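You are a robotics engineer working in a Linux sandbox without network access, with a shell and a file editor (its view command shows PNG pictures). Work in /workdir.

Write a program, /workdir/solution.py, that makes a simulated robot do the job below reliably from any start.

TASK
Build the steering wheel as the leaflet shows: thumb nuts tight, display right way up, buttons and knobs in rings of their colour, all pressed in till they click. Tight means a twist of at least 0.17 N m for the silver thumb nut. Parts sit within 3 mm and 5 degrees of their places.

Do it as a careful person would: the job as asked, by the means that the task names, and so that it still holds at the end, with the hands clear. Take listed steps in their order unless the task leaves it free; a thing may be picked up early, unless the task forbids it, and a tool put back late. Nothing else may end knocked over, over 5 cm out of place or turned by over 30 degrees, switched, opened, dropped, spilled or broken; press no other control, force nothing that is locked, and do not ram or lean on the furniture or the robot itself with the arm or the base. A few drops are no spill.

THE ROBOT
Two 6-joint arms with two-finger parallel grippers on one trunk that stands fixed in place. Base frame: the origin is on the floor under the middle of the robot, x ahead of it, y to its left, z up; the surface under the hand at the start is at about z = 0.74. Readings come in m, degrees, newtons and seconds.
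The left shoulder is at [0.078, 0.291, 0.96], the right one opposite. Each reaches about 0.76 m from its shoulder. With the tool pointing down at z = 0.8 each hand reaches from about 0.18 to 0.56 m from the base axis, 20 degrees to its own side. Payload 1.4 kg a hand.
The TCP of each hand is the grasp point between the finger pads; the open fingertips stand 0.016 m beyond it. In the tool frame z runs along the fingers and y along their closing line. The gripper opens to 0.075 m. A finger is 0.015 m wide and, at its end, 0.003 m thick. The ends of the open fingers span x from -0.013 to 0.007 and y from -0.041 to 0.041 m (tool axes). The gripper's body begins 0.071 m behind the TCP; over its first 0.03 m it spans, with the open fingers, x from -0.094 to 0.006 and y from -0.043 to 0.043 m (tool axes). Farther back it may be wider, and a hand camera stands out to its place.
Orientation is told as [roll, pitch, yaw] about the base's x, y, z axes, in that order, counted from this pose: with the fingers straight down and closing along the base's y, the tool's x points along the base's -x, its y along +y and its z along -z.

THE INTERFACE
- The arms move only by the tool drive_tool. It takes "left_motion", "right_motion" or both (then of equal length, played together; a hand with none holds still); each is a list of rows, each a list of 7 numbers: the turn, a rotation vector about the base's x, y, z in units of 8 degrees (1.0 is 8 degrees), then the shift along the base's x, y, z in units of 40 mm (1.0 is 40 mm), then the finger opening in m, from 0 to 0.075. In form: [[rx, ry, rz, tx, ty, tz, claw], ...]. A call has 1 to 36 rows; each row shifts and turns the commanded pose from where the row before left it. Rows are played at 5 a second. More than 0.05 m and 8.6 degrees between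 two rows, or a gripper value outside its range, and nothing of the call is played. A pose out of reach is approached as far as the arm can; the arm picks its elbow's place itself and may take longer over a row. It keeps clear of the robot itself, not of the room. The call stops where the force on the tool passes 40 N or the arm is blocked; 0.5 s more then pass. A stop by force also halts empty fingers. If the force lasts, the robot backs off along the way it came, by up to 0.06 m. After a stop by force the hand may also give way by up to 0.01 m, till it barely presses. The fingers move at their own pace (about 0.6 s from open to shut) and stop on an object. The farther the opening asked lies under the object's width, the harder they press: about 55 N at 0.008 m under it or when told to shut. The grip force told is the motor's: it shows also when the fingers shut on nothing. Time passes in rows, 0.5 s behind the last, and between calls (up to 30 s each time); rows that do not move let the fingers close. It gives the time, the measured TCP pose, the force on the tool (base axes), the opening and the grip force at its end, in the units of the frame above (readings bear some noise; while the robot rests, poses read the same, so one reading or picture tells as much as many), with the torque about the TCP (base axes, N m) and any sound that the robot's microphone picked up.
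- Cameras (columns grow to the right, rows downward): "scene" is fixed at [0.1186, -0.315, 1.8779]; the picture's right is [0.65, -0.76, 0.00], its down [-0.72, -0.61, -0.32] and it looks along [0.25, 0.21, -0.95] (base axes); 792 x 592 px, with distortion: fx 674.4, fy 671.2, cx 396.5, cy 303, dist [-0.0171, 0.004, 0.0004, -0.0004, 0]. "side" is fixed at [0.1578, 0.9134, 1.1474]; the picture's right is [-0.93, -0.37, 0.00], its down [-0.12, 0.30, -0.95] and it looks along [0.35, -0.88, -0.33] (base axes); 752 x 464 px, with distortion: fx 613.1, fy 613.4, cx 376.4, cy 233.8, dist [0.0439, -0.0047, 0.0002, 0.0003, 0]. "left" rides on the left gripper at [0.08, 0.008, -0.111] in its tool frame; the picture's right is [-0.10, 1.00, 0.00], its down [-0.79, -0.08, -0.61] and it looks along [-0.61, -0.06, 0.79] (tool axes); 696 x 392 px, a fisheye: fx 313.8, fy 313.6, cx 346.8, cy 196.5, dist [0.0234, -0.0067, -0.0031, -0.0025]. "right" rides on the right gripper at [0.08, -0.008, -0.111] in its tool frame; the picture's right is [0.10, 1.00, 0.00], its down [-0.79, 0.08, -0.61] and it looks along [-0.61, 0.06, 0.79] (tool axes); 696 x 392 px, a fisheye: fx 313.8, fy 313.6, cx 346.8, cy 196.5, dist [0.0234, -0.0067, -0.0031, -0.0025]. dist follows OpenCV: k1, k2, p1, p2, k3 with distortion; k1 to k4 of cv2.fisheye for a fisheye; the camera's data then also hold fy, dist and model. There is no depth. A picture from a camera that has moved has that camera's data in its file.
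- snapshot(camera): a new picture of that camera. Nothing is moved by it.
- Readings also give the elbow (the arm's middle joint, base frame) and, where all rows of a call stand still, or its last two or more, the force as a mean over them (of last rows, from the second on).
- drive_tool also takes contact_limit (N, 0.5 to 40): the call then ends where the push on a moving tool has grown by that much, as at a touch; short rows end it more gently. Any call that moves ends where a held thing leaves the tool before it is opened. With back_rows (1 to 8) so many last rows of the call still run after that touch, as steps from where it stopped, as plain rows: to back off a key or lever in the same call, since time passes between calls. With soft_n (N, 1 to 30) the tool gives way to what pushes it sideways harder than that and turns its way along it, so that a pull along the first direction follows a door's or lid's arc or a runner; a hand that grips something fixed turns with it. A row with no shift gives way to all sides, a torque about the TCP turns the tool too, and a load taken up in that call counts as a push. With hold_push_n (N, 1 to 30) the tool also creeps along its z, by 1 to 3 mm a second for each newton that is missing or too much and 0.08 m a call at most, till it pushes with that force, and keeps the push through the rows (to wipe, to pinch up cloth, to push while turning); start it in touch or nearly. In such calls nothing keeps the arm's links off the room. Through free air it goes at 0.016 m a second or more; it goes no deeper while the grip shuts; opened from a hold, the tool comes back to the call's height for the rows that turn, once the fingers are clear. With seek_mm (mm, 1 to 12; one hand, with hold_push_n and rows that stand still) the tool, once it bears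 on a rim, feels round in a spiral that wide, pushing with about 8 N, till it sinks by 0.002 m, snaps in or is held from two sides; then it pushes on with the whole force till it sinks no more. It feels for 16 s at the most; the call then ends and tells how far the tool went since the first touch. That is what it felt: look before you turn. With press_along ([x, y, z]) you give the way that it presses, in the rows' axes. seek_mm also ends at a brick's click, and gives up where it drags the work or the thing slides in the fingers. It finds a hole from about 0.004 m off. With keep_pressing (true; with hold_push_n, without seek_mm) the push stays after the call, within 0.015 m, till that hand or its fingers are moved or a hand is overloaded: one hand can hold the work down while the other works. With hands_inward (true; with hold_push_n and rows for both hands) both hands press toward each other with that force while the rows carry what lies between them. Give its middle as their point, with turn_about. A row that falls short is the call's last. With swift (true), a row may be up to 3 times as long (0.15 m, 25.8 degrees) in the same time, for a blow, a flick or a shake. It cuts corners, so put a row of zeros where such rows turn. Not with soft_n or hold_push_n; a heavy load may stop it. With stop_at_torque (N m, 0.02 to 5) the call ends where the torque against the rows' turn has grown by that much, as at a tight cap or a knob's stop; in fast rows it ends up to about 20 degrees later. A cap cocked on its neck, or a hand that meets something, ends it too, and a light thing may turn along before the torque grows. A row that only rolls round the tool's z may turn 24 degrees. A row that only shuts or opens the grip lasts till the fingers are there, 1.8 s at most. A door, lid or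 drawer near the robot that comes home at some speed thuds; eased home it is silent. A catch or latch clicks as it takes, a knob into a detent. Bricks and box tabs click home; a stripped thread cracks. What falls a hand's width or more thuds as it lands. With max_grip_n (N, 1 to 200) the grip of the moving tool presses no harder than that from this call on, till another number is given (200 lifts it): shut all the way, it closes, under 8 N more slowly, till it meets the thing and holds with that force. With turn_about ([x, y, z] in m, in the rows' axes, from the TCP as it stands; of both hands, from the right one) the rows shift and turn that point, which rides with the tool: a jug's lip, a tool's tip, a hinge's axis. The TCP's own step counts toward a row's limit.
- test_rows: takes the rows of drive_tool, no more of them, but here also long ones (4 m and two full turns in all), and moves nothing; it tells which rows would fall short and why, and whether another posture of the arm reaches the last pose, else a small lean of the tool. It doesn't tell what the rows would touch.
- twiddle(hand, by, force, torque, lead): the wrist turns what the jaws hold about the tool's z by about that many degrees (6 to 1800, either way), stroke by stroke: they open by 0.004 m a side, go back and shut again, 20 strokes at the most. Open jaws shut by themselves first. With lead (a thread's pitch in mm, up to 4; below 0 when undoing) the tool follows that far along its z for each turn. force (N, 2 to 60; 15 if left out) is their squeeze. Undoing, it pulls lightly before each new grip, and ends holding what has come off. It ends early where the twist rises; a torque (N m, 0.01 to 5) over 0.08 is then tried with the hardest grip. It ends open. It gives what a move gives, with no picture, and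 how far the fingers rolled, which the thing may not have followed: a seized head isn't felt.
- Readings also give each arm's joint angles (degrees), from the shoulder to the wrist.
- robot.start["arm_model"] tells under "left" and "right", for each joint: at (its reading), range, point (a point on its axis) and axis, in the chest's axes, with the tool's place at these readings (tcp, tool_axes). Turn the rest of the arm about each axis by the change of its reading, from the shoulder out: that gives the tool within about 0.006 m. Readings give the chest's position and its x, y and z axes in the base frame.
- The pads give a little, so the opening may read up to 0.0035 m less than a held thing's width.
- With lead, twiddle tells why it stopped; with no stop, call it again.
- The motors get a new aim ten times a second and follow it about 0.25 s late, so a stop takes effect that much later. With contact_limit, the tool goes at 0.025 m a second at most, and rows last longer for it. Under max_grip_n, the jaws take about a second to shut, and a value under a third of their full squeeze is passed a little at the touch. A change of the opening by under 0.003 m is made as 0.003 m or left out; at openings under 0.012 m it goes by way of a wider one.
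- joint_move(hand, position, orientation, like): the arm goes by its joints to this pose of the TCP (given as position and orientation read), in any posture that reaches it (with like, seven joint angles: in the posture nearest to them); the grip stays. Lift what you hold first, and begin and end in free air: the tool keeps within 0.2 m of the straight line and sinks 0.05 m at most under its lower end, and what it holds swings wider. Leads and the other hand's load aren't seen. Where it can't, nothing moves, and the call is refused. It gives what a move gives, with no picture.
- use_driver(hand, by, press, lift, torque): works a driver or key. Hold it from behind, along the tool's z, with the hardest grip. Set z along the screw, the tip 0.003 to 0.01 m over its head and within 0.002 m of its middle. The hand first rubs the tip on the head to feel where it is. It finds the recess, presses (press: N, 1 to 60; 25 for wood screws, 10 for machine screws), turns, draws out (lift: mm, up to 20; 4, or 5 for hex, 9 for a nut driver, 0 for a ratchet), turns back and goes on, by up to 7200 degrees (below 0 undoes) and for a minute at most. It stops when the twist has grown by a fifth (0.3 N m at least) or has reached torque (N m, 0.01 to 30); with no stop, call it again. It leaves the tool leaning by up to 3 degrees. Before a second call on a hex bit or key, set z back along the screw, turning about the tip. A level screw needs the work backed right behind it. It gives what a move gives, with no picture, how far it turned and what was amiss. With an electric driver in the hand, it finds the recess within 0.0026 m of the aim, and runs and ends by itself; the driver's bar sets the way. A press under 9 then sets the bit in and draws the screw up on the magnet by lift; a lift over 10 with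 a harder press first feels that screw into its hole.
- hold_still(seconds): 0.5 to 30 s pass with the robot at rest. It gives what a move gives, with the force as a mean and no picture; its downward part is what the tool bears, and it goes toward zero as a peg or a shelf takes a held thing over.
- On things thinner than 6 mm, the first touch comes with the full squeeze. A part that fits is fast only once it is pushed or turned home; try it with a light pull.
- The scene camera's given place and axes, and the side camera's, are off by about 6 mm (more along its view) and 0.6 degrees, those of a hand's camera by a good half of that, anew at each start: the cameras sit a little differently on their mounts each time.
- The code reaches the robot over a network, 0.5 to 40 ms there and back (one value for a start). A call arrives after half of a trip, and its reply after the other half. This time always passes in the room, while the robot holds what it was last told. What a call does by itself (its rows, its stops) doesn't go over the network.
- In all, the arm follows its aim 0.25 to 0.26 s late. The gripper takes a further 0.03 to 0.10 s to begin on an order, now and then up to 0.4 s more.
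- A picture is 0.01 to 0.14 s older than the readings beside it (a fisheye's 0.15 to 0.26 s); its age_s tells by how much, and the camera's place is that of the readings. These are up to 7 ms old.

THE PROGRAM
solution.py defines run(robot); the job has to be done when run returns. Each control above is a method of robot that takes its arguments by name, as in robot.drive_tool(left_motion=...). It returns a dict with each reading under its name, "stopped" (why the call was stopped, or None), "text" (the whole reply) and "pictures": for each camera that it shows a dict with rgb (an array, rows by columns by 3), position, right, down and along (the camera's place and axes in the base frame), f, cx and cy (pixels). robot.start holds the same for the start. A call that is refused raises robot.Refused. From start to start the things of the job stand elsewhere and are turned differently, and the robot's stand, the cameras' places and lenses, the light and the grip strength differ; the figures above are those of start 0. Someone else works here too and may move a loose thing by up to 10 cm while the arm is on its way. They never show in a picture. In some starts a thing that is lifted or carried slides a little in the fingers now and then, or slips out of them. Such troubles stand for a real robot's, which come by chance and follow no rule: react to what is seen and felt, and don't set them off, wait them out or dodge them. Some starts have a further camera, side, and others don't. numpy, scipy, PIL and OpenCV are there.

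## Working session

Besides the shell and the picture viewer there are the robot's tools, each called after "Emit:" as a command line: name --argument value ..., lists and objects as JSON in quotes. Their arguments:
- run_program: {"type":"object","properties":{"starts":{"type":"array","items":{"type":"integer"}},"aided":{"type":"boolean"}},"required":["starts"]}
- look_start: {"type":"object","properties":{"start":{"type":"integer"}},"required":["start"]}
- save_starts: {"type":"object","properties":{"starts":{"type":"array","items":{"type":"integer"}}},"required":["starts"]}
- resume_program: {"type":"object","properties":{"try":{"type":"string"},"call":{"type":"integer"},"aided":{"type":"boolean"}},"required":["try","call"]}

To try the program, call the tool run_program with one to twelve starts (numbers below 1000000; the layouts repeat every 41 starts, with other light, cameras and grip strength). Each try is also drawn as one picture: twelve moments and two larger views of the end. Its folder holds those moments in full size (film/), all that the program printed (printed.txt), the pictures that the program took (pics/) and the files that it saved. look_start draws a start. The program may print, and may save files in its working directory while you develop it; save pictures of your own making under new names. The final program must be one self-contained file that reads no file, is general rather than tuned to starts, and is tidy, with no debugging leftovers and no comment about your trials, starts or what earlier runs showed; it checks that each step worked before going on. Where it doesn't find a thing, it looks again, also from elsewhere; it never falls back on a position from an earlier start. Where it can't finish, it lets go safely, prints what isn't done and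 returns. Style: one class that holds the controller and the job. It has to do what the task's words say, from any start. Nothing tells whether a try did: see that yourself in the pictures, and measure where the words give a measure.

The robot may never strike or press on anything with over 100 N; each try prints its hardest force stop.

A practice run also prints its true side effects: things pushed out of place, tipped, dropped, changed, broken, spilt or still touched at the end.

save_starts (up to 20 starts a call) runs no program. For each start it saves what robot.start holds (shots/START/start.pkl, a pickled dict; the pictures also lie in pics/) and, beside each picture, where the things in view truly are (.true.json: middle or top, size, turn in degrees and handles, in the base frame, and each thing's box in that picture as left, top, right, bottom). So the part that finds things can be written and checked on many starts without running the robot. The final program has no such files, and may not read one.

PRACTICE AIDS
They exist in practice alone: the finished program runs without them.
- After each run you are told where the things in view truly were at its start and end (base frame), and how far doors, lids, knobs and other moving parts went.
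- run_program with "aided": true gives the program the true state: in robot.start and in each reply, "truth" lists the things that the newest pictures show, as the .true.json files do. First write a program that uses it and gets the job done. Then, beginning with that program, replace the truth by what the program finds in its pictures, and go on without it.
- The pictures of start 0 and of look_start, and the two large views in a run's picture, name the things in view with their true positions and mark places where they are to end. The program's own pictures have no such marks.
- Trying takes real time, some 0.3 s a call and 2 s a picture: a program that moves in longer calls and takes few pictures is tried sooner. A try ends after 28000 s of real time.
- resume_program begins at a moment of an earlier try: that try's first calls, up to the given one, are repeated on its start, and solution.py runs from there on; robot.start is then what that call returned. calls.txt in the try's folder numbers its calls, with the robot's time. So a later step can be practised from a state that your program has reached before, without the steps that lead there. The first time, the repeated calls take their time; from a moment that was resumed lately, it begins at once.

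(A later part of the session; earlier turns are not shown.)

```bash
cd /workdir; cat dev/L dev/K dev/M | head -60; dev/L 031 28 110 200 200
```

```text
#!/bin/bash
# L run start from to [width]: lines of a log
awk -v a=$3 -v b=$4 '{n=substr($1,2,length($1)-2)+0} n>=a && n<=b' /workdir/runs/*$1_start$2/log.txt | sed 's/  */ /g; s/\[ /[/g; s/ \]/]/g; s/np.float64//g; s/array//g' | cut -c1-${5:-190}
#!/bin/bash
# K run start from to [width]: the key lines of a log
/workdir/dev/L $1 $2 $3 $4 400 | grep -v " see . wheel plate ok\| see . jig ok" | grep -v " d [lr] n[0-9]* t[0-9]* \[[^]]*\] e[0-9]* \({'contact_limit': 15} \)\?F \[[^]]*\] tz [-0-9.]* w[0-9.]* g[0-9]* *$" | sed "s/sd \[[^]]*\]//; s/ n[0-9]* \[[^]]*\]//; s/{'hold_push_n': \([0-9.]*\)}/P\1/; s/tz [-0-9.]* //; s/ t[0-9]* \[/ [/" | cut -c1-${5:-150}
#!/usr/bin/env python
"""M run start n n n ... [crop=x0,y0,x1,y1] [cols=3] [w=464]: montage of overlay pictures into v/a.png"""
import sys,glob,cv2,numpy as np
a=[x for x in sys.argv[1:] if '=' not in x]; o=dict(x.split('=') for x in sys.argv[1:] if '=' in x)
ims=[];run,start=a[0],a[1]
for n in a[2:]:
    if ':' in n: start,n=n.split(':')
    d=glob.glob(f'/workdir/runs/*{run}_start{start}')[0]
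    if 'raw' in o:
        import os; A=sorted(int(os.path.basename(f)[1:5]) for f in glob.glob(d+'/s[0-9]*.pkl')); B=sorted((int(os.path.basename(f).split('_')[0]),f) for f in glob.glob(d+'/pics/*.png') if not os.path.basename(f).startswith('000_')); im=cv2.imread(B[len(B)-len(A)+A.index(int(n))][1]); im=cv2.resize((255*(im/255.)**.75).astype(np.uint8),None,fx=2,fy=2,interpolation=cv2.INTER_CUBIC)
    else: im=cv2.imread(f'{d}/o{int(n):04d}.jpg')
    if 'crop' in o: x0,y0,x1,y1=[2*int(v) for v in o['crop'].split(',')]; im=im[y0:y1,x0:x1]
    w=int(o.get('w',464)); im=cv2.resize(im,(w,im.shape[0]*w//im.shape[1]),interpolation=cv2.INTER_AREA)
    cv2.putText(im,f'{start}:{n}',(4,14),0,.5,(0,255,255)); ims.append(im)
c=min(int(o.get('cols',3)),len(ims)); h=max(i.shape[0] for i in ims); ims=[np.pad(i,((0,h-i.shape[0]),(0,0),(0,0))) for i in ims]
ims+=[0*ims[0]]*(-len(ims)%c)
cv2.imwrite('/workdir/v/a.png',np.vstack([np.hstack(ims[i:i+c]) for i in range(0,len(ims),c)]))
[110] see r tray ok 1.01 n121 [-1.2 -1.2 0.4 -0.1 0.1 -0.2] sd [4.3 4.3 4.4 0.5 0.7 0.6] 
[110] spot r display 0.81 p0.85 e0.95 r0 [346 -450 748 20 0] | true [345 -449 752] y20 t0 bel-true [1.4 -1. -0.] y20 t0
[111] d r n16 t216 [340 -420 863 -72 10 0] e114 F [1.1 -0.8 -0.1] tz 0.0 w75.0 g0 
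[112] see r tray ok 1.01 n171 [-0.3 -1. -0.7 -0.4 0.2 -0.] sd [3.8 3.9 3.8 0.4 0.6 0.5] 
[112] see r display ok 0.95 n179 [-0. -0. -0.7 0. -0.1 -0.] sd [0.8 0.7 0.8 0.3 0.2 0.3] | true [345 -449 752] y20 t0 bel-true [1.3 -1.1 -0.2] y20 t0
[112] plan -> right cost 0.97 tool [345 -451 767 20 8 0] rel pitch 8 w44.0 relay
[112] FLIP -1.0669329904777676 right [316. -462. 762. 24. 49. 0.]
[113] d r n1 t219 [341 -420 865 -72 10 0] e114 F [-0.5 0. -0.6] tz 0.03 w57.0 g0 
[114] d r n19 t224 [315 -462 807 23 49 0] e139 F [0.1 0.3 1.] tz -0.03 w57.0 g0 
[115] see r display ok 0.93 n235 [0.8 -0.2 0.3 -0.6 -0.1 -0.] sd [2.9 3.8 2.6 0.7 0.6 0.5] | true [345 -449 752] y20 t0 bel-true [1.3 -0.8 -0.2] y20 t0
[116] d r n7 t226 [316 -462 785 24 49 0] e140 {'contact_limit': 15} F [-0.3 0.4 0.4] tz -0.07 w57.0 g0 
[117] see r display ok 0.83/0.83 n244 [-0.6 2.5 0.5 0.1 0.2 0.2] sd [1.7 2.1 1.4 0.5 0.3 0.3] | true [345 -449 752] y20 t0 bel-true [1.3 -0.8 -0.1] y20 t0
[118] d r n5 t228 [315 -462 773 24 49 0] e141 {'contact_limit': 15} F [-0.7 0.1 1.1] tz -0.01 w57.0 g0 
[119] d r n6 t230 [316 -462 762 24 49 0] e141 {'contact_limit': 15} F [-0.2 -0.4 0.7] tz -0.03 w57.0 g0 
[120] d r n1 t231 [317 -461 762 24 49 0] e141 F [-0.3 0.2 0.1] tz -0.02 w43.8 g54 
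[121] d r n6 t233 [317 -462 795 24 49 0] e140 F [0.8 -0.1 -2.5] tz -0.04 w43.8 g54 
[122] see r display ok WIDE 0.59/0.71 n232 [0.8 -1.1 0.6 2.7 1.2 -3.] sd [3.9 2.1 4.3 4.7 8.8 2.9] | true [347 -449 785] y22 t0 bel-true [0. -1.5 1.] y21 t1
[122] FLIP place 0.11416331896891387 [350. -428. 814. 78. -58. 3.]
[122] lay_down 
[123] d r n25 t239 [350 -426 845 77 -56 3] e109 F [-0.2 0.3 -0.2] tz 0.01 w43.8 g54 
[124] see r display NO 0.43/0.39 n229 [-0.1 -0.2 -0.5 0. -0. -0.4] sd [0.4 0.5 1.2 0.3 0.3 0.4] | true [347 -442 817] y-104 t105 bel-true [-1. -0.4 0.4] y-103 t105
[125] d r n8 t242 [350 -427 826 78 -56 3] e109 {'contact_limit': 15} F [-0.2 0.1 0.2] tz -0.02 w43.8 g54 
[126] d r n8 t244 [350 -429 811 78 -58 3] e108 {'hold_push_n': 3} F [-1. 0.1 1.2] tz -0.02 w43.8 g54 
[127] d r n6 t246 [351 -429 811 78 -58 3] e108 {'hold_push_n': 3} F [-1.4 0.4 3.6] tz 0.03 w43.8 g53 
[127] release 
[128] d r n1 t247 [351 -429 812 78 -58 3] e108 F [-0.2 -0.2 0.3] tz -0.01 w54.8 g0 
[129] d r n6 t249 [355 -429 845 78 -58 2] e108 F [2.1 0. -2.] tz 0.0 w54.8 g0 
[129] plan -> right cost 2.10 tool [347 -442 795 -102 0 0] rel pitch 107 w43.5 ROUGH 1 -2
[130] d r n16 t254 [320 -446 880 20 10 0] e113 F [1.4 -0.4 -0.5] tz -0.05 w74.8 g0 
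[131] see r tray ok 1.02 n150 [-0.4 -0.2 -0.1 0.2 0. -0.2] sd [4.2 4.2 4.2 0.5 0.6 0.5] 
[132] d r n16 t258 [342 -404 883 -70 10 0] e113 F [-0.5 -0.1 -0.1] tz 0.0 w74.8 g0 
[133] see r tray ok 0.99 n150 [-0.4 -1.5 -1. -0.3 0.1 0.] sd [4. 3.9 3.9 0.4 0.6 0.5] 
[134] d r n10 t261 [323 -422 883 -26 10 -1] e116 F [0.5 0. 0.4] tz -0.01 w74.8 g0 
[135] see r tray ok 1.02 n134 [-0.4 -0.3 0.6 -0.1 0. 0.] sd [3.7 3.6 3.7 0.4 0.6 0.5] 
[136] d r n14 t265 [331 -460 883 49 10 0] e109 F [-1.9 0.9 0.1] tz 0.0 w74.8 g0 
[137] see r tray ok 1.02 n136 [-0.7 1.6 -1. 0.1 0.2 0.2] sd [4. 4. 3.9 0.5 0.6 0.5] 
[137] TROUBLE in inspect the display is not where it was
[137] ==== display aside t265
[137] search ['display']
[138] d r n20 t270 [171 -560 969 -69 8 1] e100 F [0.3 0.9 -0.7] tz 0.06 w74.8 g0 
[140] d l n27 t276 [338 -62 844 -34 50 0] e123 F [0.8 -0.4 0.6] tz -0.03 w75.0 g0 
[141] see l left fingers ok 0.63/0.63 n306 [6. -7.7 1.9 -0.3 -0.1 -0.1] sd [3.5 3. 3.8 0.3 0.3 0.3] 
[141] see l jig ok 0.80/0.80 n269 [1.8 3.8 -3.4 1.2 0.6 0.4] sd [11.4 19.2 25.1 3.8 2.6 2.] 
[142] d l n8 t280 [379 -148 833 -4 50 -1] e75 F [-1.3 1.8 -0.1] tz -0.02 w75.0 g0 
[143] see l left fingers ok 0.69/0.69 n306 [0.1 -0.1 -0.1 -0.1 -0. 0.] sd [0.5 0.3 0.4 0.2 0.2 0.2] 
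[143] see l jig ok 0.79/0.79 n343 [-1.9 1.5 1.5 0.3 0.4 0.2] sd [4. 5.1 5.1 0.8 0.6 0.6] 
[144] d l n6 t282 [345 -106 838 -17 50 1] e102 F [-0.8 -0.8 -0.8] tz 0.02 w75.0 g0 
[145] see l left fingers ok 0.69/0.69 n305 [0.1 -0.1 -0.1 -0.1 -0. 0.] sd [0.4 0.2 0.3 0.1 0.1 0.2] 
[145] see l jig ok 0.83/0.83 n299 [-0.7 -2. 1.9 -0. 0. -0.4] sd [3.3 4.3 4.7 0.6 0.4 0.5] 
[146] d l n6 t285 [405 -112 826 -32 50 0] e99 F [-0.7 0.6 0.7] tz 0.01 w75.0 g0 
[147] see l left fingers ok 0.66/0.66 n306 [-0. 0. 0. -0. -0. -0.] sd [0.3 0.2 0.2 0.1 0.1 0.2] 
[147] see l jig ok 0.85 n354 [1.7 -0.5 0.3 -0.2 -0.2 -0.2] sd [3.3 3.8 4.4 0.5 0.5 0.5] 
[148] d l n9 t288 [369 -43 820 -48 60 0] e133 F [-0.1 -0.7 0.5] tz 0.04 w75.0 g0 
[149] see l left fingers ok 0.69/0.69 n306 [-0. 0. -0. 0. 0. -0.] sd [0.2 0.2 0.2 0.1 0.1 0.1] 
[149] see l jig ok 0.71/0.71 n290 [1.3 -0.3 1.1 -0.4 -0.2 0.3] sd [4.1 4.2 5.8 0.6 0.6 0.5] 
[150] d l n12 t293 [471 -32 901 -93 30 0] e47 F [-3.5 1.7 -0.9] tz 0.02 w75.0 g0 
[152] see l left fingers ok 0.59/0.59 n305 [-0. -0. -0. -0. 0. 0.] sd [0.1 0.2 0.2 0.1 0.1 0.2] 
[152] see l jig ok 0.64/0.64 n254 [1.1 0.2 -3.1 0.1 -0.3 -0.6] sd [5.3 4.6 5.2 0.6 0.7 0.6] 
[153] d l n12 t298 [235 132 925 -97 1 -1] e114 F [1.6 -2. 0.2] tz -0.01 w75.0 g0 
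[155] d l n19 t303 [271 34 927 14 0 -1] e92 F [-1.6 0. -0.3] tz 0.0 w75.0 g0 
[157] d l n11 t306 [446 30 902 -34 20 -1] e70 F [-2.2 1. -0.1] tz 0.01 w75.0 g0 
[159] d l n11 t310 [505 303 898 0 20 0] e82 F [2.1 -0.6 -0.7] tz 0.03 w75.0 g0 
[160] spot l display 0.42 p0.66 e0.60 r0 [584 -185 756 -158 180] | true [323 -409 762] y-107 t90 bel-true [261. 224. -10.5] y-158 t180
[162] d l n10 t314 [370 481 924 30 1 0] e80 F [1. 1.2 -0.4] tz -0.02 w75.0 g0 
[164] d l n10 t317 [393 254 927 -8 0 0] e85 F [1.5 0.1 -0.5] tz -0.03 w75.0 g0 
[165] spot l display 0.45 p0.63 e0.68 r0 [609 -362 756 42 180] | true [323 -409 762] y-107 t90 bel-true [285.7 46.6 -10.5] y42 t180
[166] d l n16 t321 [240 288 928 85 0 0] e131 F [1.5 -0.3 0.3] tz -0.05 w75.0 g0 
[168] d l n12 t325 [169 559 971 71 8 0] e101 F [-0.5 -1.2 -0.7] tz 0.02 w75.0 g0 
[169] d r n27 t331 [235 -139 928 95 1 1] e115 F [0.5 -0.5 0.8] tz -0.01 w74.8 g0 
[171] d r n8 t333 [293 -87 928 61 1 0] e92 F [-1.5 -1.3 -0.8] tz 0.03 w74.8 g0 
[173] d r n14 t338 [359 15 823 5 49 0] e119 F [-0.4 0.6 0.] tz 0.05 w74.8 g0 
[175] d r n15 t342 [502 -304 902 -1 21 -1] e83 F [-1.9 0.5 0.2] tz -0.02 w74.8 g0 
[178] d r n10 t346 [336 -463 915 -31 10 0] e103 F [1.9 0.3 -0.3] tz -0.01 w74.8 g0 
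[180] d r n10 t349 [355 -238 916 -6 10 1] e108 F [1.9 0. 0.4] tz 0.03 w74.8 g0 
[182] d r n15 t353 [242 -285 927 -84 1 0] e130 F [0.4 0.6 0.9] tz 0.03 w74.8 g0 
[183] search -> ['missing']
[183] plan -> None
[184] d r n21 t359 [565 -389 835 38 19 0] e53 F [-2.8 0.1 0.2] tz -0.02 w74.8 g0 
[186] see r tray ok 1.01 n119 [0.4 -0.1 -0.5 0. -0.1 -0.1] sd [4. 3.6 3.4 0.4 0.7 0.5] 
[187] d r n16 t364 [581 -320 834 -51 20 1] e50 F [-3.4 0. -0.3] tz 0.04 w74.8 g0 
[189] see r tray ok 0.95 n225 [1.5 -0.2 0.1 -0.1 -0.3 -0.] sd [3.7 3.4 3.2 0.4 0.7 0.5] 
[190] d r n10 t368 [558 -354 829 -7 19 -1] e67 F [2.9 -0.2 -0.9] tz -0.02 w74.8 g0 
[191] see r tray ok 0.99 n177 [1.4 -1.1 0.7 0.2 -0.2 0.2] sd [3.5 3.1 3.1 0.4 0.6 0.5] 
[192] d r n12 t372 [569 -412 826 53 30 -1] e53 F [-2.5 2.1 0.3] tz 0.01 w74.8 g0 
[194] see r tray ok 1.01 n188 [-0.4 0.4 -0.3 0.1 0. -0.1] sd [3.5 3.4 3.2 0.4 0.6 0.5] 
[194] TROUBLE in inspect the display is not where it was
[194] recover 
[195] d r n6 t375 [570 -413 864 53 30 -1] e46 F [-0.9 1. -1.6] tz 0.01 w74.8 g0 
[195] ==== display aside t375
[195] search ['display']
[196] d r n21 t380 [171 -560 971 -69 9 0] e100 F [-0.5 -0.7 1.2] tz 0.0 w74.8 g0 
[198] d l n27 t386 [237 135 927 -95 0 -1] e114 F [1. -0.1 0.] tz 0.03 w75.0 g0 
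[200] d l n19 t391 [273 34 927 14 0 -1] e92 F [-1.5 0.8 -0.8] tz -0.01 w75.0 g0 
```

```bash
cd /workdir; dev/K 031 42 117 160 200; ls runs/031_start42 | grep -v "^[osc][0-9]"; tail -30 runs/031_start42/printed.txt | cut -c1-250
```

```text
[117] see r tray ok 0.98  
[117] spot r display 0.85 p0.64 e0.98 r0 [322 -753 756 41 180] | true [321 -751 752] y41 t180 bel-true [0.6 -1.8 -0.5] y41 t180
[117] plan -> right cost 1.08 tool [347 -731 755 -138 44 0] rel pitch 136 w43.4 ROUGH 1 -0
[117] STATE display [322. -753. 756. 41. 180.]
[117] ==== display aside t230
[117] plan -> right cost 1.08 tool [347 -731 755 -138 44 0] rel pitch 136 w43.4 ROUGH 1 -0
[120] see r tray ok 0.99  
[120] spot r display 0.78 p0.62 e0.99 r0 [320 -753 756 41 180] | true [321 -751 752] y41 t180 bel-true [-1. -2.3 -0.5] y41 t180
[123] see r tray ok 0.98  
[123] see r display ok 0.98  | true [321 -751 752] y41 t180 bel-true [-0.5 -2.1 -0.5] y41 t180
[123] plan -> right cost 1.08 tool [346 -731 755 -138 44 0] rel pitch 136 w43.4 ROUGH 1 -0
[127] see r display ok 0.91  | true [321 -751 752] y41 t180 bel-true [-0.7 -2.1 -0.5] y41 t180
[130] see r display ok 0.86  | true [321 -751 752] y41 t180 bel-true [-0.7 -2.1 -0.5] y41 t180
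[136] see r display ok WIDE 0.50/0.89  | true [320 -751 778] y41 t180 bel-true [1.8 -0.7 -5.3] y41 t170
[136] plan_load -> sqTrue w43.2 place [454 -180 782 120 62] tool [446 -165 811 120 -63 0]
[136] lay_down 
[139] see r display NO 0.41/0.27  | true [446 -176 811] y125 t75 bel-true [7.3 -9. 4.1] y120 t64
[141] d r n8 [446 -168 811 120 -64 1] e84 P3 F [-1.2 -1.4 1.5] w43.2 g59 
[142] d r n6 [446 -167 811 120 -64 1] e84 P3 F [-1.4 -1.1 3.4] w43.2 g58 
[142] release 
[144] d r n6 [447 -166 844 120 -64 0] e84 F [0.3 1.4 -1.7] w54.2 g0 HEARD thud 
[144] plan -> right cost 2.09 tool [458 -186 795 -60 0 0] rel pitch 62 w43.0 ROUGH 0 -0
[146] see r rack ok 1.00  
[148] see r rack ok 1.00  
[150] see r rack ok 0.94  
[150] spot r display 0.50 p0.63 e0.78 r2 [429 -139 747 -62 23] | true [421 -140 752] y118 t22 bel-true [9.1 2.1 -1.] y-62 t23
[152] see r yellow button NO 0.00  | true [77 -212 55] y-113 t90 bel-true [348.8 74.4 694.] y-151 t90
[152] plan -> right cost 2.67 tool [433 -134 764 -60 16 -16] rel pitch 18 w44.9 ROUGH -2 7
[152] STATE display [429. -139. 747. -62. 23.]
[152] ==== display aside t295
[152] plan -> right cost 2.67 tool [433 -134 764 -60 16 -16] rel pitch 18 w44.9 ROUGH -2 7
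[160] spot r display 0.50 p0.62 e0.80 r2 [428 -140 747 -62 23] | true [421 -140 752] y118 t22 bel-true [8.4 0.4 -1.] y-62 t23
[160] see r yellow button NO 0.00  | true [77 -212 55] y-113 t90 bel-true [348.8 74.4 694.] y-151 t90
[160] plan -> right cost 2.66 tool [432 -135 764 -60 16 -16] rel pitch 18 w44.9 ROUGH -2 7
calls.txt
film
film.png
log.txt
pics
printed.txt
solution.py
Not done: paddle bar, spacer, wheel plate, clamp plate, thumb nut 1, thumb nut 2, thumb nut 3, white button, blue button, yellow button, orange button, red button, green button, purple knob, gold knob, display, left grip, right grip.
```

```bash
cd /workdir; cat src/p5_parts.py
```

```text
# ---------------------------------------------------------------- the things of the job
# The jig's frame has its origin on the table under the hub, x to the right and y away from the robot.
# A part's frame has its origin on the face that comes to rest, with z up.

TABLE = 0.74
STUDS = ((27, 10), (-27, 10), (0, -26))
STUD_TIP = 82
DARK = np.array([-0.7, -0.7, -0.7])
SILVER = ((0.8, 0.8, 1.2), (-7, 0, 7))
WOOD = (5, 0, -5)
RINGS = {"white": (-62, 36), "blue": (62, 36), "yellow": (-65, 72), "orange": (65, 72), "red": (-98, 62),
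         "green": (98, 62), "purple": (-54, -36), "gold": (54, -36)}
KNOBS = ("purple", "gold")
BUTTONS = tuple(colour for colour in RINGS if colour not in KNOBS)
CLICKING = ("button", "knob", "display", "grip")
RING_CONTRAST = {"red": (2, 0, 0), "yellow": (0.9, 0.9, 0), "white": (0.5, 0.5, 0.5), "green": (0, 2, 0),
                 "orange": (1.4, 0, 0), "blue": (0, 0, 2), "purple": (1, 0, 1.5), "gold": (0.9, 0.9, 0)}
CAP_CONTRAST = {"red": (2, -2, 0), "yellow": (0.7, 0.7, -1.4), "white": SILVER, "green": (-2, 2, 0),
                "orange": (1.3, 0, -1.3), "blue": (-1, 0, 1), "purple": (0, -1.5, 1.5), "gold": (0.7, 0.7, -1.4)}
ANY_TURN = tuple(range(0, 360, 15))
NUT_OVERTURNED = shift(z=12.5 * MM) @ spin("y", 180)


def holes(centres, radius, z, contrast=(-1, -1, -1)):
    return [mark(circle(x, y, radius), z, contrast, 0.005) for x, y in centres]


def box_outline(half_x, half_y, radius):
    return rounded(rectangle(radius - half_x, half_x - radius, radius - half_y, half_y - radius), radius)


def turned_body(profile, contrast):
    """A convex body of revolution from pairs of radius and height."""
    return solid(np.concatenate([at_height(circle(0, 0, radius), z) for radius, z in profile]), contrast, 0.005)


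def lying(height, axis="y", tilt=0.0, odds=1.0):
    """A way to rest on a level top, and how readily it is believed."""
    return shift(z=height * MM) @ spin(axis, tilt), odds


def holds(places, lows, pitches=np.arange(-28, 57, 4)):
    """Tool poses for these pinches at all pitches, with the fingers' lowest point at each of the heights; the first is the best."""
    index, low, pitch = combinations(range(len(places)), lows, pitches)
    x, y, yaw, width, slant = np.array([(*middle, *more) for middle, *more in places])[index.astype(int)].T
    leans = tool_pose((0, 0, 0), yaw, pitch) @ pose(-PAD)
    return {"poses": shift(x * MM, y * MM, low * MM - lowest(leans, FINGER_TIPS)) @ leans, "widths": width * MM,
            "fault": slant / 50 + np.hypot(x, y) / 400 + (pitch - 8) ** 2 / 4000 + (low != lows[0]), "lying": np.zeros(len(x), bool)}


def some(ways, chosen):
    return {key: column[chosen] for key, column in ways.items()}


def overhang(ways):
    """How far the fingertips of these holds reach under the part's lower face."""
    return np.maximum(abs(ways["poses"][:, 2, 1]) * ways["widths"] / 2 - lowest(ways["poses"], FINGER_TIPS), 0.0)


def one_way(T, width):
    return {"poses": T[None], "widths": np.array([width])}


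def corner_holds(outline, low):
    """Pinches from each corner of a rounded triangle to the side that lies opposite, square to it or at a slant."""
    points, places = along_loop(at_height(outline, 0), 0.5)[0][:, :2], []
    for (corner, facing), slant in itertools.product(zip(STUDS, (-53.1, 53.1, 0)), range(-24, 25, 8)):
        frame = spin("z", facing + slant)[:2, :2]
        across, along = ((points - corner) @ frame).T
        near, far = along[abs(across) < 7].min(), along[abs(across) < 7].max()
        if far - near < 66:
            places += [(corner + frame[:, 1] * (near + far) / 2, facing + slant + flip, far - near, slant ** 2 / 8) for flip in (0, 180)]
    return holds(places, [low])


def round_holds(radius, height, low):
    """Ways to hold a round part that stands, and one that lies with its x downward; the steepest of these can seat it."""
    yaw, pitch = np.array([(0, pitch) for pitch in range(54, 111, 4)] + [(180, -pitch) for pitch in range(46, 103, 4)]).T
    leans, steep = tool_pose((0, 0, 0), yaw, pitch), (0 < pitch) & (pitch < 78)
    tips, z = carry(leans, FINGER_TIPS), height / 2 * MM - carry(leans, [PAD])[:, 0, 2]
    z = np.where(steep, np.maximum(z, 1.2 * MM - tips[..., 2].min(1)), z)
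    on_its_side = {"poses": shift((radius - 1.8) * MM - tips[..., 0].max(1), 0, z) @ leans, "widths": np.full(len(z), 2 * radius * MM),
                   "fault": 0.3 + steep * (pitch - 58) ** 2 / 400, "lying": np.ones(len(z), bool)}
    return joined(holds([((0, 0), yaw, 2 * radius, 0) for yaw in ANY_TURN], [low]), on_its_side)


def long_holds(width):
    return holds([((x, 0), yaw, width, abs(x)) for x in (0, -12, 12) for yaw in (0, 180)], [2.5])


def flat_holds(thickness):
    """Pinches on the top and between the pins of a long part that lies on its side."""
    poses = shift(z=thickness / 2 * MM) @ spin("x", np.array([90, 90, -90, -90])) @ tool_pose((0, 0, 0), np.array([0, 180, 0, 180]), 0) @ pose(-PAD)
    return {"poses": poses, "widths": np.full(4, thickness * MM), "fault": np.zeros(4), "lying": np.ones(4, bool)}


def leaning_holds(width, height, overlap=4.5):
    """Pinches from the foot of a block's near side to its far upper edge, for a hand that leans to reach far.
    A slight lean does not last, for the fingers turn the block square."""
    roll, yaw, pitch, skew, short = combinations(range(4, 23, 2), (0, 180), (24, 30, 36, 40, 44, 48, 50, 53), (0, 4, 8), (0, 13, 25))
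    cos, sin = np.cos(np.radians(roll)), np.sin(np.radians(roll))
    foot = np.minimum((height * cos - width * sin - overlap) / cos, 2.5)
    near, far = np.maximum(foot, 0) * sin - width / 2 * cos, width / 2 * cos + height * sin
    poses = spin("x", roll) @ shift(0, (near + far) / 2 * MM, (width / 2 * sin + foot * cos) * MM) @ touching(tool_pose((0, 0, 0), yaw, pitch))
    ahead = np.sign(poses[:, 0, 2])
    return {"poses": shift(-ahead * short * MM) @ spin("z", skew * ahead) @ poses, "widths": (far - near + skew / 8) * MM,
            "fault": 0.2 + (roll < 8) + (roll / 25) ** 2 + (pitch - 8) ** 2 / 8000 + skew / 100 + (short / 50) ** 2, "lying": np.zeros(len(roll), bool)}


def joined(*tables):
    return {key: np.concatenate([ways[key] for ways in tables]) for key in tables[0]}


def skin_of(item):
    """Points all over a small part; a long one is taken without its pins."""
    if is_round(item):
        corners = corners_of(item["shape"])
        return np.linspace(corners, corners * (1, 1, 0) + item["core"], 4).reshape(-1, 3)
    corners = item["shape"][0]["points"]
    section = corners[ConvexHull(corners[:, 1:]).vertices] * (0, 1, 1)
    section = np.concatenate([section, along_loop(section, 3 * MM)[0]])
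    return np.linspace(*(section + (sign * (corners[:, 0].max() - 3 * MM), 0, 0) for sign in (1, -1)), 45).reshape(-1, 3)


def rough_holds(item, T, floor):
    """Pinches on a part at T from any side and at a slant, as deep as the floor lets them go."""
    long, skin = is_long(item), skin_of(item)
    yaw, pitch, roll, outward = combinations(range(0, 360, 6 if long else 12), (-32, -16, 0, 16, 30, 38, 44, 49), range(-40, 41, 4), range(1 + long))
    poses = inverse(T) @ tool_pose(carry(T, item["core"]), yaw, pitch, roll) @ pose(-PAD)
    line = abs(poses[:, :3, 1])
    along, up = np.degrees(np.arctan2(line[:, [0, 2]].T, [np.hypot(line[:, 1], line[:, 2]), np.hypot(line[:, 1], line[:, 0] * (not long))]))
    poses[:, 0, 3] -= outward * np.sign(poses[:, 0, 2]) * np.maximum(skin[:, 0].max() - (10 + 0.5 * along) * MM, 0.0)
    fault = (pitch - 8) ** 2 / 4000 + roll ** 2 / 1500 + 0.2 * outward
    fit, overturned = np.maximum(*(joint_room(arm_angles(hand, T @ poses @ shift(z=-0.035))) for hand in HANDS)) > -4, T[2, 2] < -0.75
    if long:
        between_pins = (up > 78) & (along < 10) & (outward == 0) & (0 <= pitch) & (pitch <= 30) & item["holds"]["lying"].any()
        fit &= (along < (30 if floor > TABLE else 54)) & ((up < item["slant"]) | between_pins)
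        fault += (along / (18 if floor > TABLE else 45)) ** 2 + 2 * (up / item["slant"]) ** 2 * ~between_pins
        fault += overturned * np.where((outward > 0) & (pitch > 40), (along / 15) ** 2 - pitch / 25, 1.0)
    else:
        fit &= (pitch < -30) | (pitch > 40) | (not overturned)
        fault += np.minimum(up, 90 - up) / 90
    best = np.flatnonzero(fit)[np.argsort(fault[fit])[:3000]]
    poses, fault, leans = poses[best], fault[best], T @ poses[best]
    x, y, z = np.moveaxis(carry(inverse(poses), skin).astype(np.float32), -1, 0)
    lifts = unit(leans[:, 2, :3] * (1, 0, 1))
    across = (unit(poses[:, :3, 1] * (not long, 1, 1)) @ skin.T).astype(np.float32)

    def reaches(values, rise):
        """The extremes of these values among the points that the fingers cover when they have risen by so much."""
        u, w = x - (rise * lifts[:, 0])[:, None], 15.5 * MM - z + (rise * lifts[:, 2])[:, None]
        covered = (w > np.maximum(0.2 * (4.5 * MM - u), 0)) & (u < 7 * MM) & (u > -4 * MM - 0.87 * w)
        return np.array([np.where(covered, sign * values, -1.0).max(1) for sign in (1, -1)])

    rise = 0.0
    for _ in range(2):
        sides = reaches(y, rise - 1 * MM)
        widths, middles = sides.sum(0), (sides[0] - sides[1]) / 2
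        tips = lowest(leans @ shift(y=middles), FINGER_TIPS) - abs(leans[:, 2, 1]) * opening_for(leans, widths) / 2
        rise = np.maximum(floor - 0.5 * MM - tips, 0.0) / np.linalg.norm(leans[:, 2, :3:2], axis=1)
    missed = [(np.array([across.max(1), -across.min(1)]) - reaches(across, rise + margin * MM)).max(0) / MM for margin in (2.0, 5.0)]
    ways = {"poses": poses @ pose(rise[:, None] * lifts) @ shift(y=middles), "widths": widths, "fault": fault + 0.15 * np.minimum(missed[1], 4)}
    return some(ways, (widths < WIDE_OPEN - 0.007) & (missed[0] < 1.5))


def thing(name, shape, paint, around, rests, turns=(0,), **more):
    """A thing's edges, its colours, points just off it, its ways to rest and the turns that leave it the same."""
    return {"name": name, "shape": shape, "paint": paint, "halo": around, "turns": turns,
            "rests": [T for T, _ in rests], "odds": [odds for _, odds in rests], "proud": 0.0, "lay": [0], "clear": 0.68, "shows": 0.5, **more}


def jig():
    base, hub, label = rectangle(-139.8, 139.8, -85.1, 39.5), circle(0, 0, 37, 48), rectangle(-30.3, 30.3, -82.9, -69.4)
    shape = [wall(base, 0, 7, ((-2.2, 0, 1.2), (-3, 0, 3))), mark(label, 7, (1.6, 0.4, -0.6)), wall(hub, 34, 40, SILVER, 0.012),
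             prism(base, 0, 6.8), prism(circle(0, 0, 36.5), 34, 39.8), prism(circle(0, 0, 27), 7, 34)]
    shape += [prism(circle(x, -52.4, 6), 7, 58, ((1.5, 1, 0), (-5, 0, 6))) for x in (-105.4, 105.4)]
    shape += [prism(circle(x, y, 3, 8), 40, STUD_TIP) for x, y in STUDS]
    shape += [prism(circle(x, y, 6.5, 8), 7, 10) for x in (-128, 128) for y in (-74, 28)]
    paint = [patch(base, 7, "grey", 1, 4, [circle(0, 0, 50), label]), patch(hub, 40, "white", 0.6)]
    spikes = np.array([(x, y, STUD_TIP) for x, y in STUDS] + [(x, -52.4, 58) for x in (-105.4, 105.4)]) * MM
    return thing("jig", shape, paint, halo(base, 3, (6, 12, 20)), [lying(0)], top=(base, 7, "grey"), spikes=spikes, clear=0.58)


def board(name, half_x, half_y, height, radius, centres, sockets, covered=()):
    """A wooden board with holes that parts stand in."""
    outline = rectangle(-half_x, half_x, -half_y, half_y)
    shape = [prism(outline, 0, height, WOOD, 0.02)] + holes(centres, radius, height)
    return thing(name, shape, [patch(outline, height, "wood", 1, 3, covered)], halo(outline, height / 2, (7, 13, 22)),
                 [lying(0)], top=(outline, height, "wood"),
                 sockets=[(kind, shift(x * MM, y * MM, height * MM) @ spin("z", yaw)) for kind, x, y, yaw in sockets])


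def rack():
    centres = [(x, 0) for x in range(-120, 121, 48)]
    return board("rack", 140, 20, 18, 6.3, centres, [("button", x, y, 0) for x, y in centres])


def tray():
    centres = [(-95, 20), (-95, -20), (-37, 20), (-37, -20), (35, 32), (85, 32), (30, -32), (90, -32)]
    sockets = [("grip", -95, 0, 90), ("grip", -37, 0, 90), ("display", 60, 32, 0), ("knob", 30, -32, 0), ("knob", 90, -32, 0)]
    return board("tray", 120, 60, 12, 3.8, centres, sockets, [rectangle(15, 105, 5, 60)])


def leaflet():
    sheet, rest = rectangle(-210, 210, 0, 297), lying(3, "x", 60)
    panels = [rectangle(112, 190, 18, 68), rectangle(20, 85, 28, 68), rectangle(-185, -125, 212, 232), rectangle(125, 178, 216, 238)]
    bench, _, _ = patch(rectangle(-210, 210, -30, 0), 1, "bench")
    paint = [patch(panel, 0, "dark") for panel in panels] + [patch(sheet, 0, "paper", 2, 4, panels)]
    return thing("leaflet", [prism(sheet, -4, 0, SILVER, 0.02)], paint + [(carry(inverse(rest[0]), bench), "bench", 2)],
                 halo(panels[0], 0, 12), [rest], ground="paper", clear=0.44)


def paddle_bar():
    outline = mirrored([(8.8, -37.7), (14.3, -35.3), (34.1, -18.6), (39.2, -15.1), (46.6, -12.8), (76, -10), (78.3, -32.8),
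                        (80.9, -34.9), (95.3, -30.4), (97.8, -22.8), (97.9, 24.8), (95.4, 32.7), (81.7, 37), (78.4, 36.3),
                        (76.5, 16.5), (37.4, 22)])
    pieces = (rectangle(-98, -77, -34, 36), rectangle(77, 98, -34, 36), rectangle(-77, 77, -11, 19),
              np.array([(-38, -11), (-10, -37), (10, -37), (38, -11)]))
    shape = [wall(outline, 0, 4, (-0.9, 0, 0.9), 0.012)] + holes(STUDS, 3.45, 4, (1.2, 0, -1.2))
    lobes = [((x, y), yaw, 20, 0) for x in (-87.5, 87.5) for y in (-23, 27) for yaw in (90, -90)]
    return thing("paddle bar", shape + [prism(piece, 0.5, 3.9) for piece in pieces], [patch(outline, 4, "blue")],
                 halo(outline, 2, (4, 8)), [lying(22), lying(0, odds=0.8)], kind="plate", depth=(STUD_TIP - 40) * MM, seat=shift(z=40 * MM),
                 holds=holds(lobes, [-5, 0.7]), lay=[], blocks=rectangle(-62, 62, -31, 31))


def wheel_plate():
    outline = mirrored([(39.4, -61.8), (74.8, -62), (88.6, -63.2), (100.5, -65.7), (110.5, -67.4), (119.8, -63.4), (128, -56.7),
                        (130.3, -44.9), (130.9, -9.3), (130.2, 28.2), (128.1, 52.1), (121.5, 66.7), (112.2, 80.4),
                        (97.2, 85.7), (78.8, 89.1), (39.4, 89.7)])
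    shape, paint = [wall(outline, 0, 4, DARK), prism(outline * 0.98, 0.5, 3.9)], [patch(outline, 4, "rubber", 1, 4)]
    for colour, (x, y) in RINGS.items():
        outer, inner = (14.5, 10.9) if colour in KNOBS else (11.25, 7.4)
        contrast = np.array(RING_CONTRAST[colour])
        shape += [mark(circle(x, y, outer, 32), 4, contrast), mark(circle(x, y, inner, 32), 4, -contrast)]
        paint.append((at_height(circle(x, y, (outer + inner) / 2, 10), 4) * MM, colour, 0.06))
    rims = [((x, -8), yaw, 29.5, 0) for x in (-115, 115) for yaw in (90, -90)]
    return thing("wheel plate", shape, paint, halo(outline, 2, (5, 10, 18)), [lying(22), lying(0, odds=0.8)], top=(outline, 4, "black"),
                 kind="plate", depth=(STUD_TIP - 58) * MM, seat=shift(z=58 * MM), holds=holds(rims, [-5, 0.7]), lay=[],
                 blocks=rectangle(-57, 57, -61, 61), clear=0.57)


def triangle(name, colour, height, seat, low):
    outline = rounded(STUDS, 9.25, 24)
    if colour == "white":
        shape = [mark(outline, height, SILVER, 0.008), prism(outline, 0, height)]
    else:
        shape = [prism(outline, 0, height, (1.2, -1.2, 0), 0.008)]
    on_edge = [(shift(z=gap * MM) @ spin("x", 90) @ spin("z", yaw), 0.65) for gap, yaw in ((19.3, 180), (24.9, 53.1), (24.9, -53.1))]
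    return thing(name, shape + holes(STUDS, 3.35, height), [patch(outline, height, colour, 1, 2, [circle(*stud, 3) for stud in STUDS])],
                 halo(outline, height * 0.7, 6), [lying(0), *on_edge], top=(outline, height, colour), kind="plate",
                 depth=(STUD_TIP - seat) * MM, seat=shift(z=seat * MM), holds=corner_holds(outline, low))


def thumb_nut(number):
    outline = circle(0, 0, 11.22, 24)
    shape = [mark(outline, 12.5, SILVER, 0.005), prism(outline, 0, 12.5)] + holes([(0, 0)], 3.04, 12.5)
    paint = [patch(outline, 12.5, "white", 1, 1.5, [circle(0, 0, 3.5)]), patch(circle(0, 0, 1.6), 12.2, "dark", 0.4, 0)]
    return thing(f"thumb nut {number + 1}", shape, paint, halo(outline, 8, 7), [lying(0), lying(11, "y", 90, 0.75)], ANY_TURN,
                 kind="nut", depth=12 * MM, proud=6 * MM, seat=shift(*np.r_[STUDS[number], 70] * MM), holds=round_holds(11, 12.5, 2.5),
                 core=6.3 * MM * UP, lay=[0, 1], shows=0.8)


def button(colour):
    shape = [turned_body([(8.88, 0), (8.88, 9.1), (6, 12.55)], CAP_CONTRAST[colour]),
             turned_body([(4.6, -11.9), (5.48, -10.9), (5.48, 0)], (-1, -1, 0))]
    return thing(colour + " button", shape, [(ball(6, 6.5), colour, 1), (ball(3.3, -7.5), "dark", 0.5)], ball(17, 6.5),
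                 [lying(9, "y", 90), lying(8.6, "y", 73), lying(12.1, odds=0.85), lying(13.1, "y", 180, 0.8)], ANY_TURN,
                 kind="button", depth=12 * MM, proud=1 * MM, seat=shift(*np.r_[RINGS[colour], 62] * MM), holds=round_holds(9, 9.3, 2),
                 core=4.7 * MM * UP)


def knob(colour):
    shape = [turned_body([(11.1, 0), (11.1, 11.3), (8.6, 14)], CAP_CONTRAST[colour]), prism(circle(0, 0, 4, 8), -8, 0)]
    paint = [patch(circle(0, 0, 11), 7, colour)]
    return thing(colour + " knob", shape, paint, ball(20, 7), [lying(8), lying(11.1, "y", 90, 0.75), lying(8.4, "y", 49, 0.75), lying(14, "y", 180, 0.75)], ANY_TURN,
                 kind="knob", depth=8 * MM, proud=1 * MM, seat=shift(*np.r_[RINGS[colour], 62] * MM), holds=round_holds(11, 11.3, 2.5),
                 core=5.7 * MM * UP, lay=[0, 1])


def display():
    outline, screen = box_outline(41, 21.5, 3), rectangle(-35.3, 35.3, -16.3, 10.9)
    shape = [prism(outline, 0, 15.5, (-0.7, -0.7, 0), 0.025), mark(screen, 15.5, (0, 1, 0), 0.006)]
    paint = [patch(screen, 15.5, "screen"), patch(outline, 15.5, "dark", 1, 1.2, [screen])]
    item = thing("display", shape + [prism(circle(x, 0, 3, 8), -8, 0) for x in (-25, 25)], paint, halo(outline, 10, 5),
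                 [lying(8), lying(7.3, "x", 23, 0.9), lying(7.3, "x", -23, 0.9)],
                 kind="display", depth=8 * MM, proud=1.5 * MM, seat=shift(0, 62 * MM, 62 * MM),
                 holds=joined(long_holds(44), leaning_holds(44, 16)), core=8 * MM * UP, slant=23, pins=25)
    back = thing("display", item["shape"], [patch(outline, 0, "rubber", 1, 3)], item["halo"], [lying(15.5, "x", 180, 0.7)])
    return {**item, "back": {**item, **back, "unseen_on": ("grey", "black")}}


def grip(side):
    corner = 5.7 * unit(np.array([(1, 0, 0), (0, 1, 0), (0, 0, 1), (1, 1, 1), *itertools.permutations((0.87, 0.5, 0))]))
    body = np.concatenate([(corner + (40.7, 8.3, 3.5)) * signs for signs in itertools.product((1, -1), repeat=3)]) + 9.2 * UP
    shape = [solid(body, ((-3.2, 0, 2.5), (1.2, 1.2, 1.2)), 0.008)] + [prism(circle(x, 0, 2.8, 8), -8, 0, DARK, 0.003) for x in (-20, 20)]
    outline = box_outline(46, 14, 3)
    paint = [patch(outline, 9.2, "rubber", 1, 3), (np.array([(x, 0, z) for x in (-20, 20) for z in (-3.5, -6)]) * MM, "rubber", 0.2)]
    return thing(side + " grip", shape, paint, halo(outline, 9.2, 7),
                 [lying(8), lying(7.6, "x", 42, 0.95), lying(14, "x", 90, 0.95), lying(18.4, "x", 180, 0.85)], (0, 180),
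                 kind="grip", depth=8 * MM, proud=1.5 * MM, seat=shift(-116 * MM * side_of(side), -10 * MM, 62 * MM) @ spin("z", 90),
                 holds=joined(long_holds(28), flat_holds(18.4)), core=9.2 * MM * UP, slant=50, pins=20, unseen_on=("grey", "black"), shows=0.8)


def make_fixtures():
    return [jig(), rack(), tray(), leaflet()]


def make_parts():
    """The parts in the leaflet's order, each with its seat on the jig and the ways to hold it."""
    plates = [paddle_bar(), triangle("spacer", "white", 14, 44, 3), wheel_plate(), triangle("clamp plate", "red", 8, 62, 1.2)]
    return (plates + [thumb_nut(number) for number in range(3)] + [button(colour) for colour in BUTTONS]
            + [knob(colour) for colour in KNOBS] + [display()] + [grip(side) for side in HANDS])


def corners_of(shape):
    return np.concatenate([feature["points"] for feature in shape])


def middle_of(item):
    return item["paint"][0][0].mean(0)


def is_round(item):
    return item["turns"] is ANY_TURN


def is_long(item):
    return "core" in item and not is_round(item)


def facing(item, poses, eye):
    """These poses of a thing; a long part is rolled about its core to face the eye."""
    if not is_long(item):
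        return poses
    _, y, z = (np.einsum("ij,ijk->ik", eye - poses[:, :3, 3], poses[:, :3, :3]) - item["core"]).T
    return poses @ pose(item["core"]) @ spin("x", np.degrees(np.arctan2(-y, z))) @ pose(-item["core"])


def lies(item, T):
    """Whether a round part is on its side."""
    return is_round(item) & (abs(T[..., 2, 2]) < 0.75)


def alike(item, A, B):
    """Whether two poses of a thing are much the same."""
    agreement = (A[:3, :3] * (B @ spin("z", item["turns"]))[:, :3, :3]).sum(2)
    return (np.linalg.norm(carry(A, middle_of(item)) - carry(B, middle_of(item))) < 0.018
            and ((agreement[:, 0] > 0.8) & (agreement[:, 2] > 0.975)).any())


def squared(item, T, width):
    """A part's pose T in the tool's frame once the fingers have shut to this width; None if that fits none of its holds."""
    ways = item["holds"]
    misfit = abs(ways["widths"] - 1 * MM - width)
    if misfit.min() > 2 * MM:
        return None
    if is_round(item):
        T = T @ spin("z", heading(T[1, :2]) - 90)
        T = T @ spin("z", 180 * (T[2, 0] < 0))
    lines = ways["poses"][:, :3, 1] @ T[:3, :3].T
    apart = np.linalg.norm(carry(T @ ways["poses"], [PAD])[:, 0] - PAD, axis=1)
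    best = np.argmin(np.arccos(np.clip(lines[:, 1], -1, 1)) + 10 * apart + 0.25 * (misfit / MM) ** 2)
    if is_long(item) and unit(T[1, 1:3]) @ unit(ways["poses"][best, 1:3, 1]) < 0.55:
        return None
    axis = np.cross(lines[best], (0, 1, 0))
    T = pose(PAD, turn(unit(axis) * math.atan2(np.linalg.norm(axis), lines[best, 1]))) @ pose(-PAD) @ T
    return shift(y=-(T @ ways["poses"][best])[1, 3]) @ T


def boxes_of(shape, T):
    """Boxes around the solids of a shape."""
    yaw, faces = heading(T[:3, 1]), [T[:3, 2]] * int(0.1 < T[2, 2] < 0.9999)
    return [box_around(carry(T, feature["points"]), yaw, faces) for feature in shape if feature["kind"] == "solid"]
```

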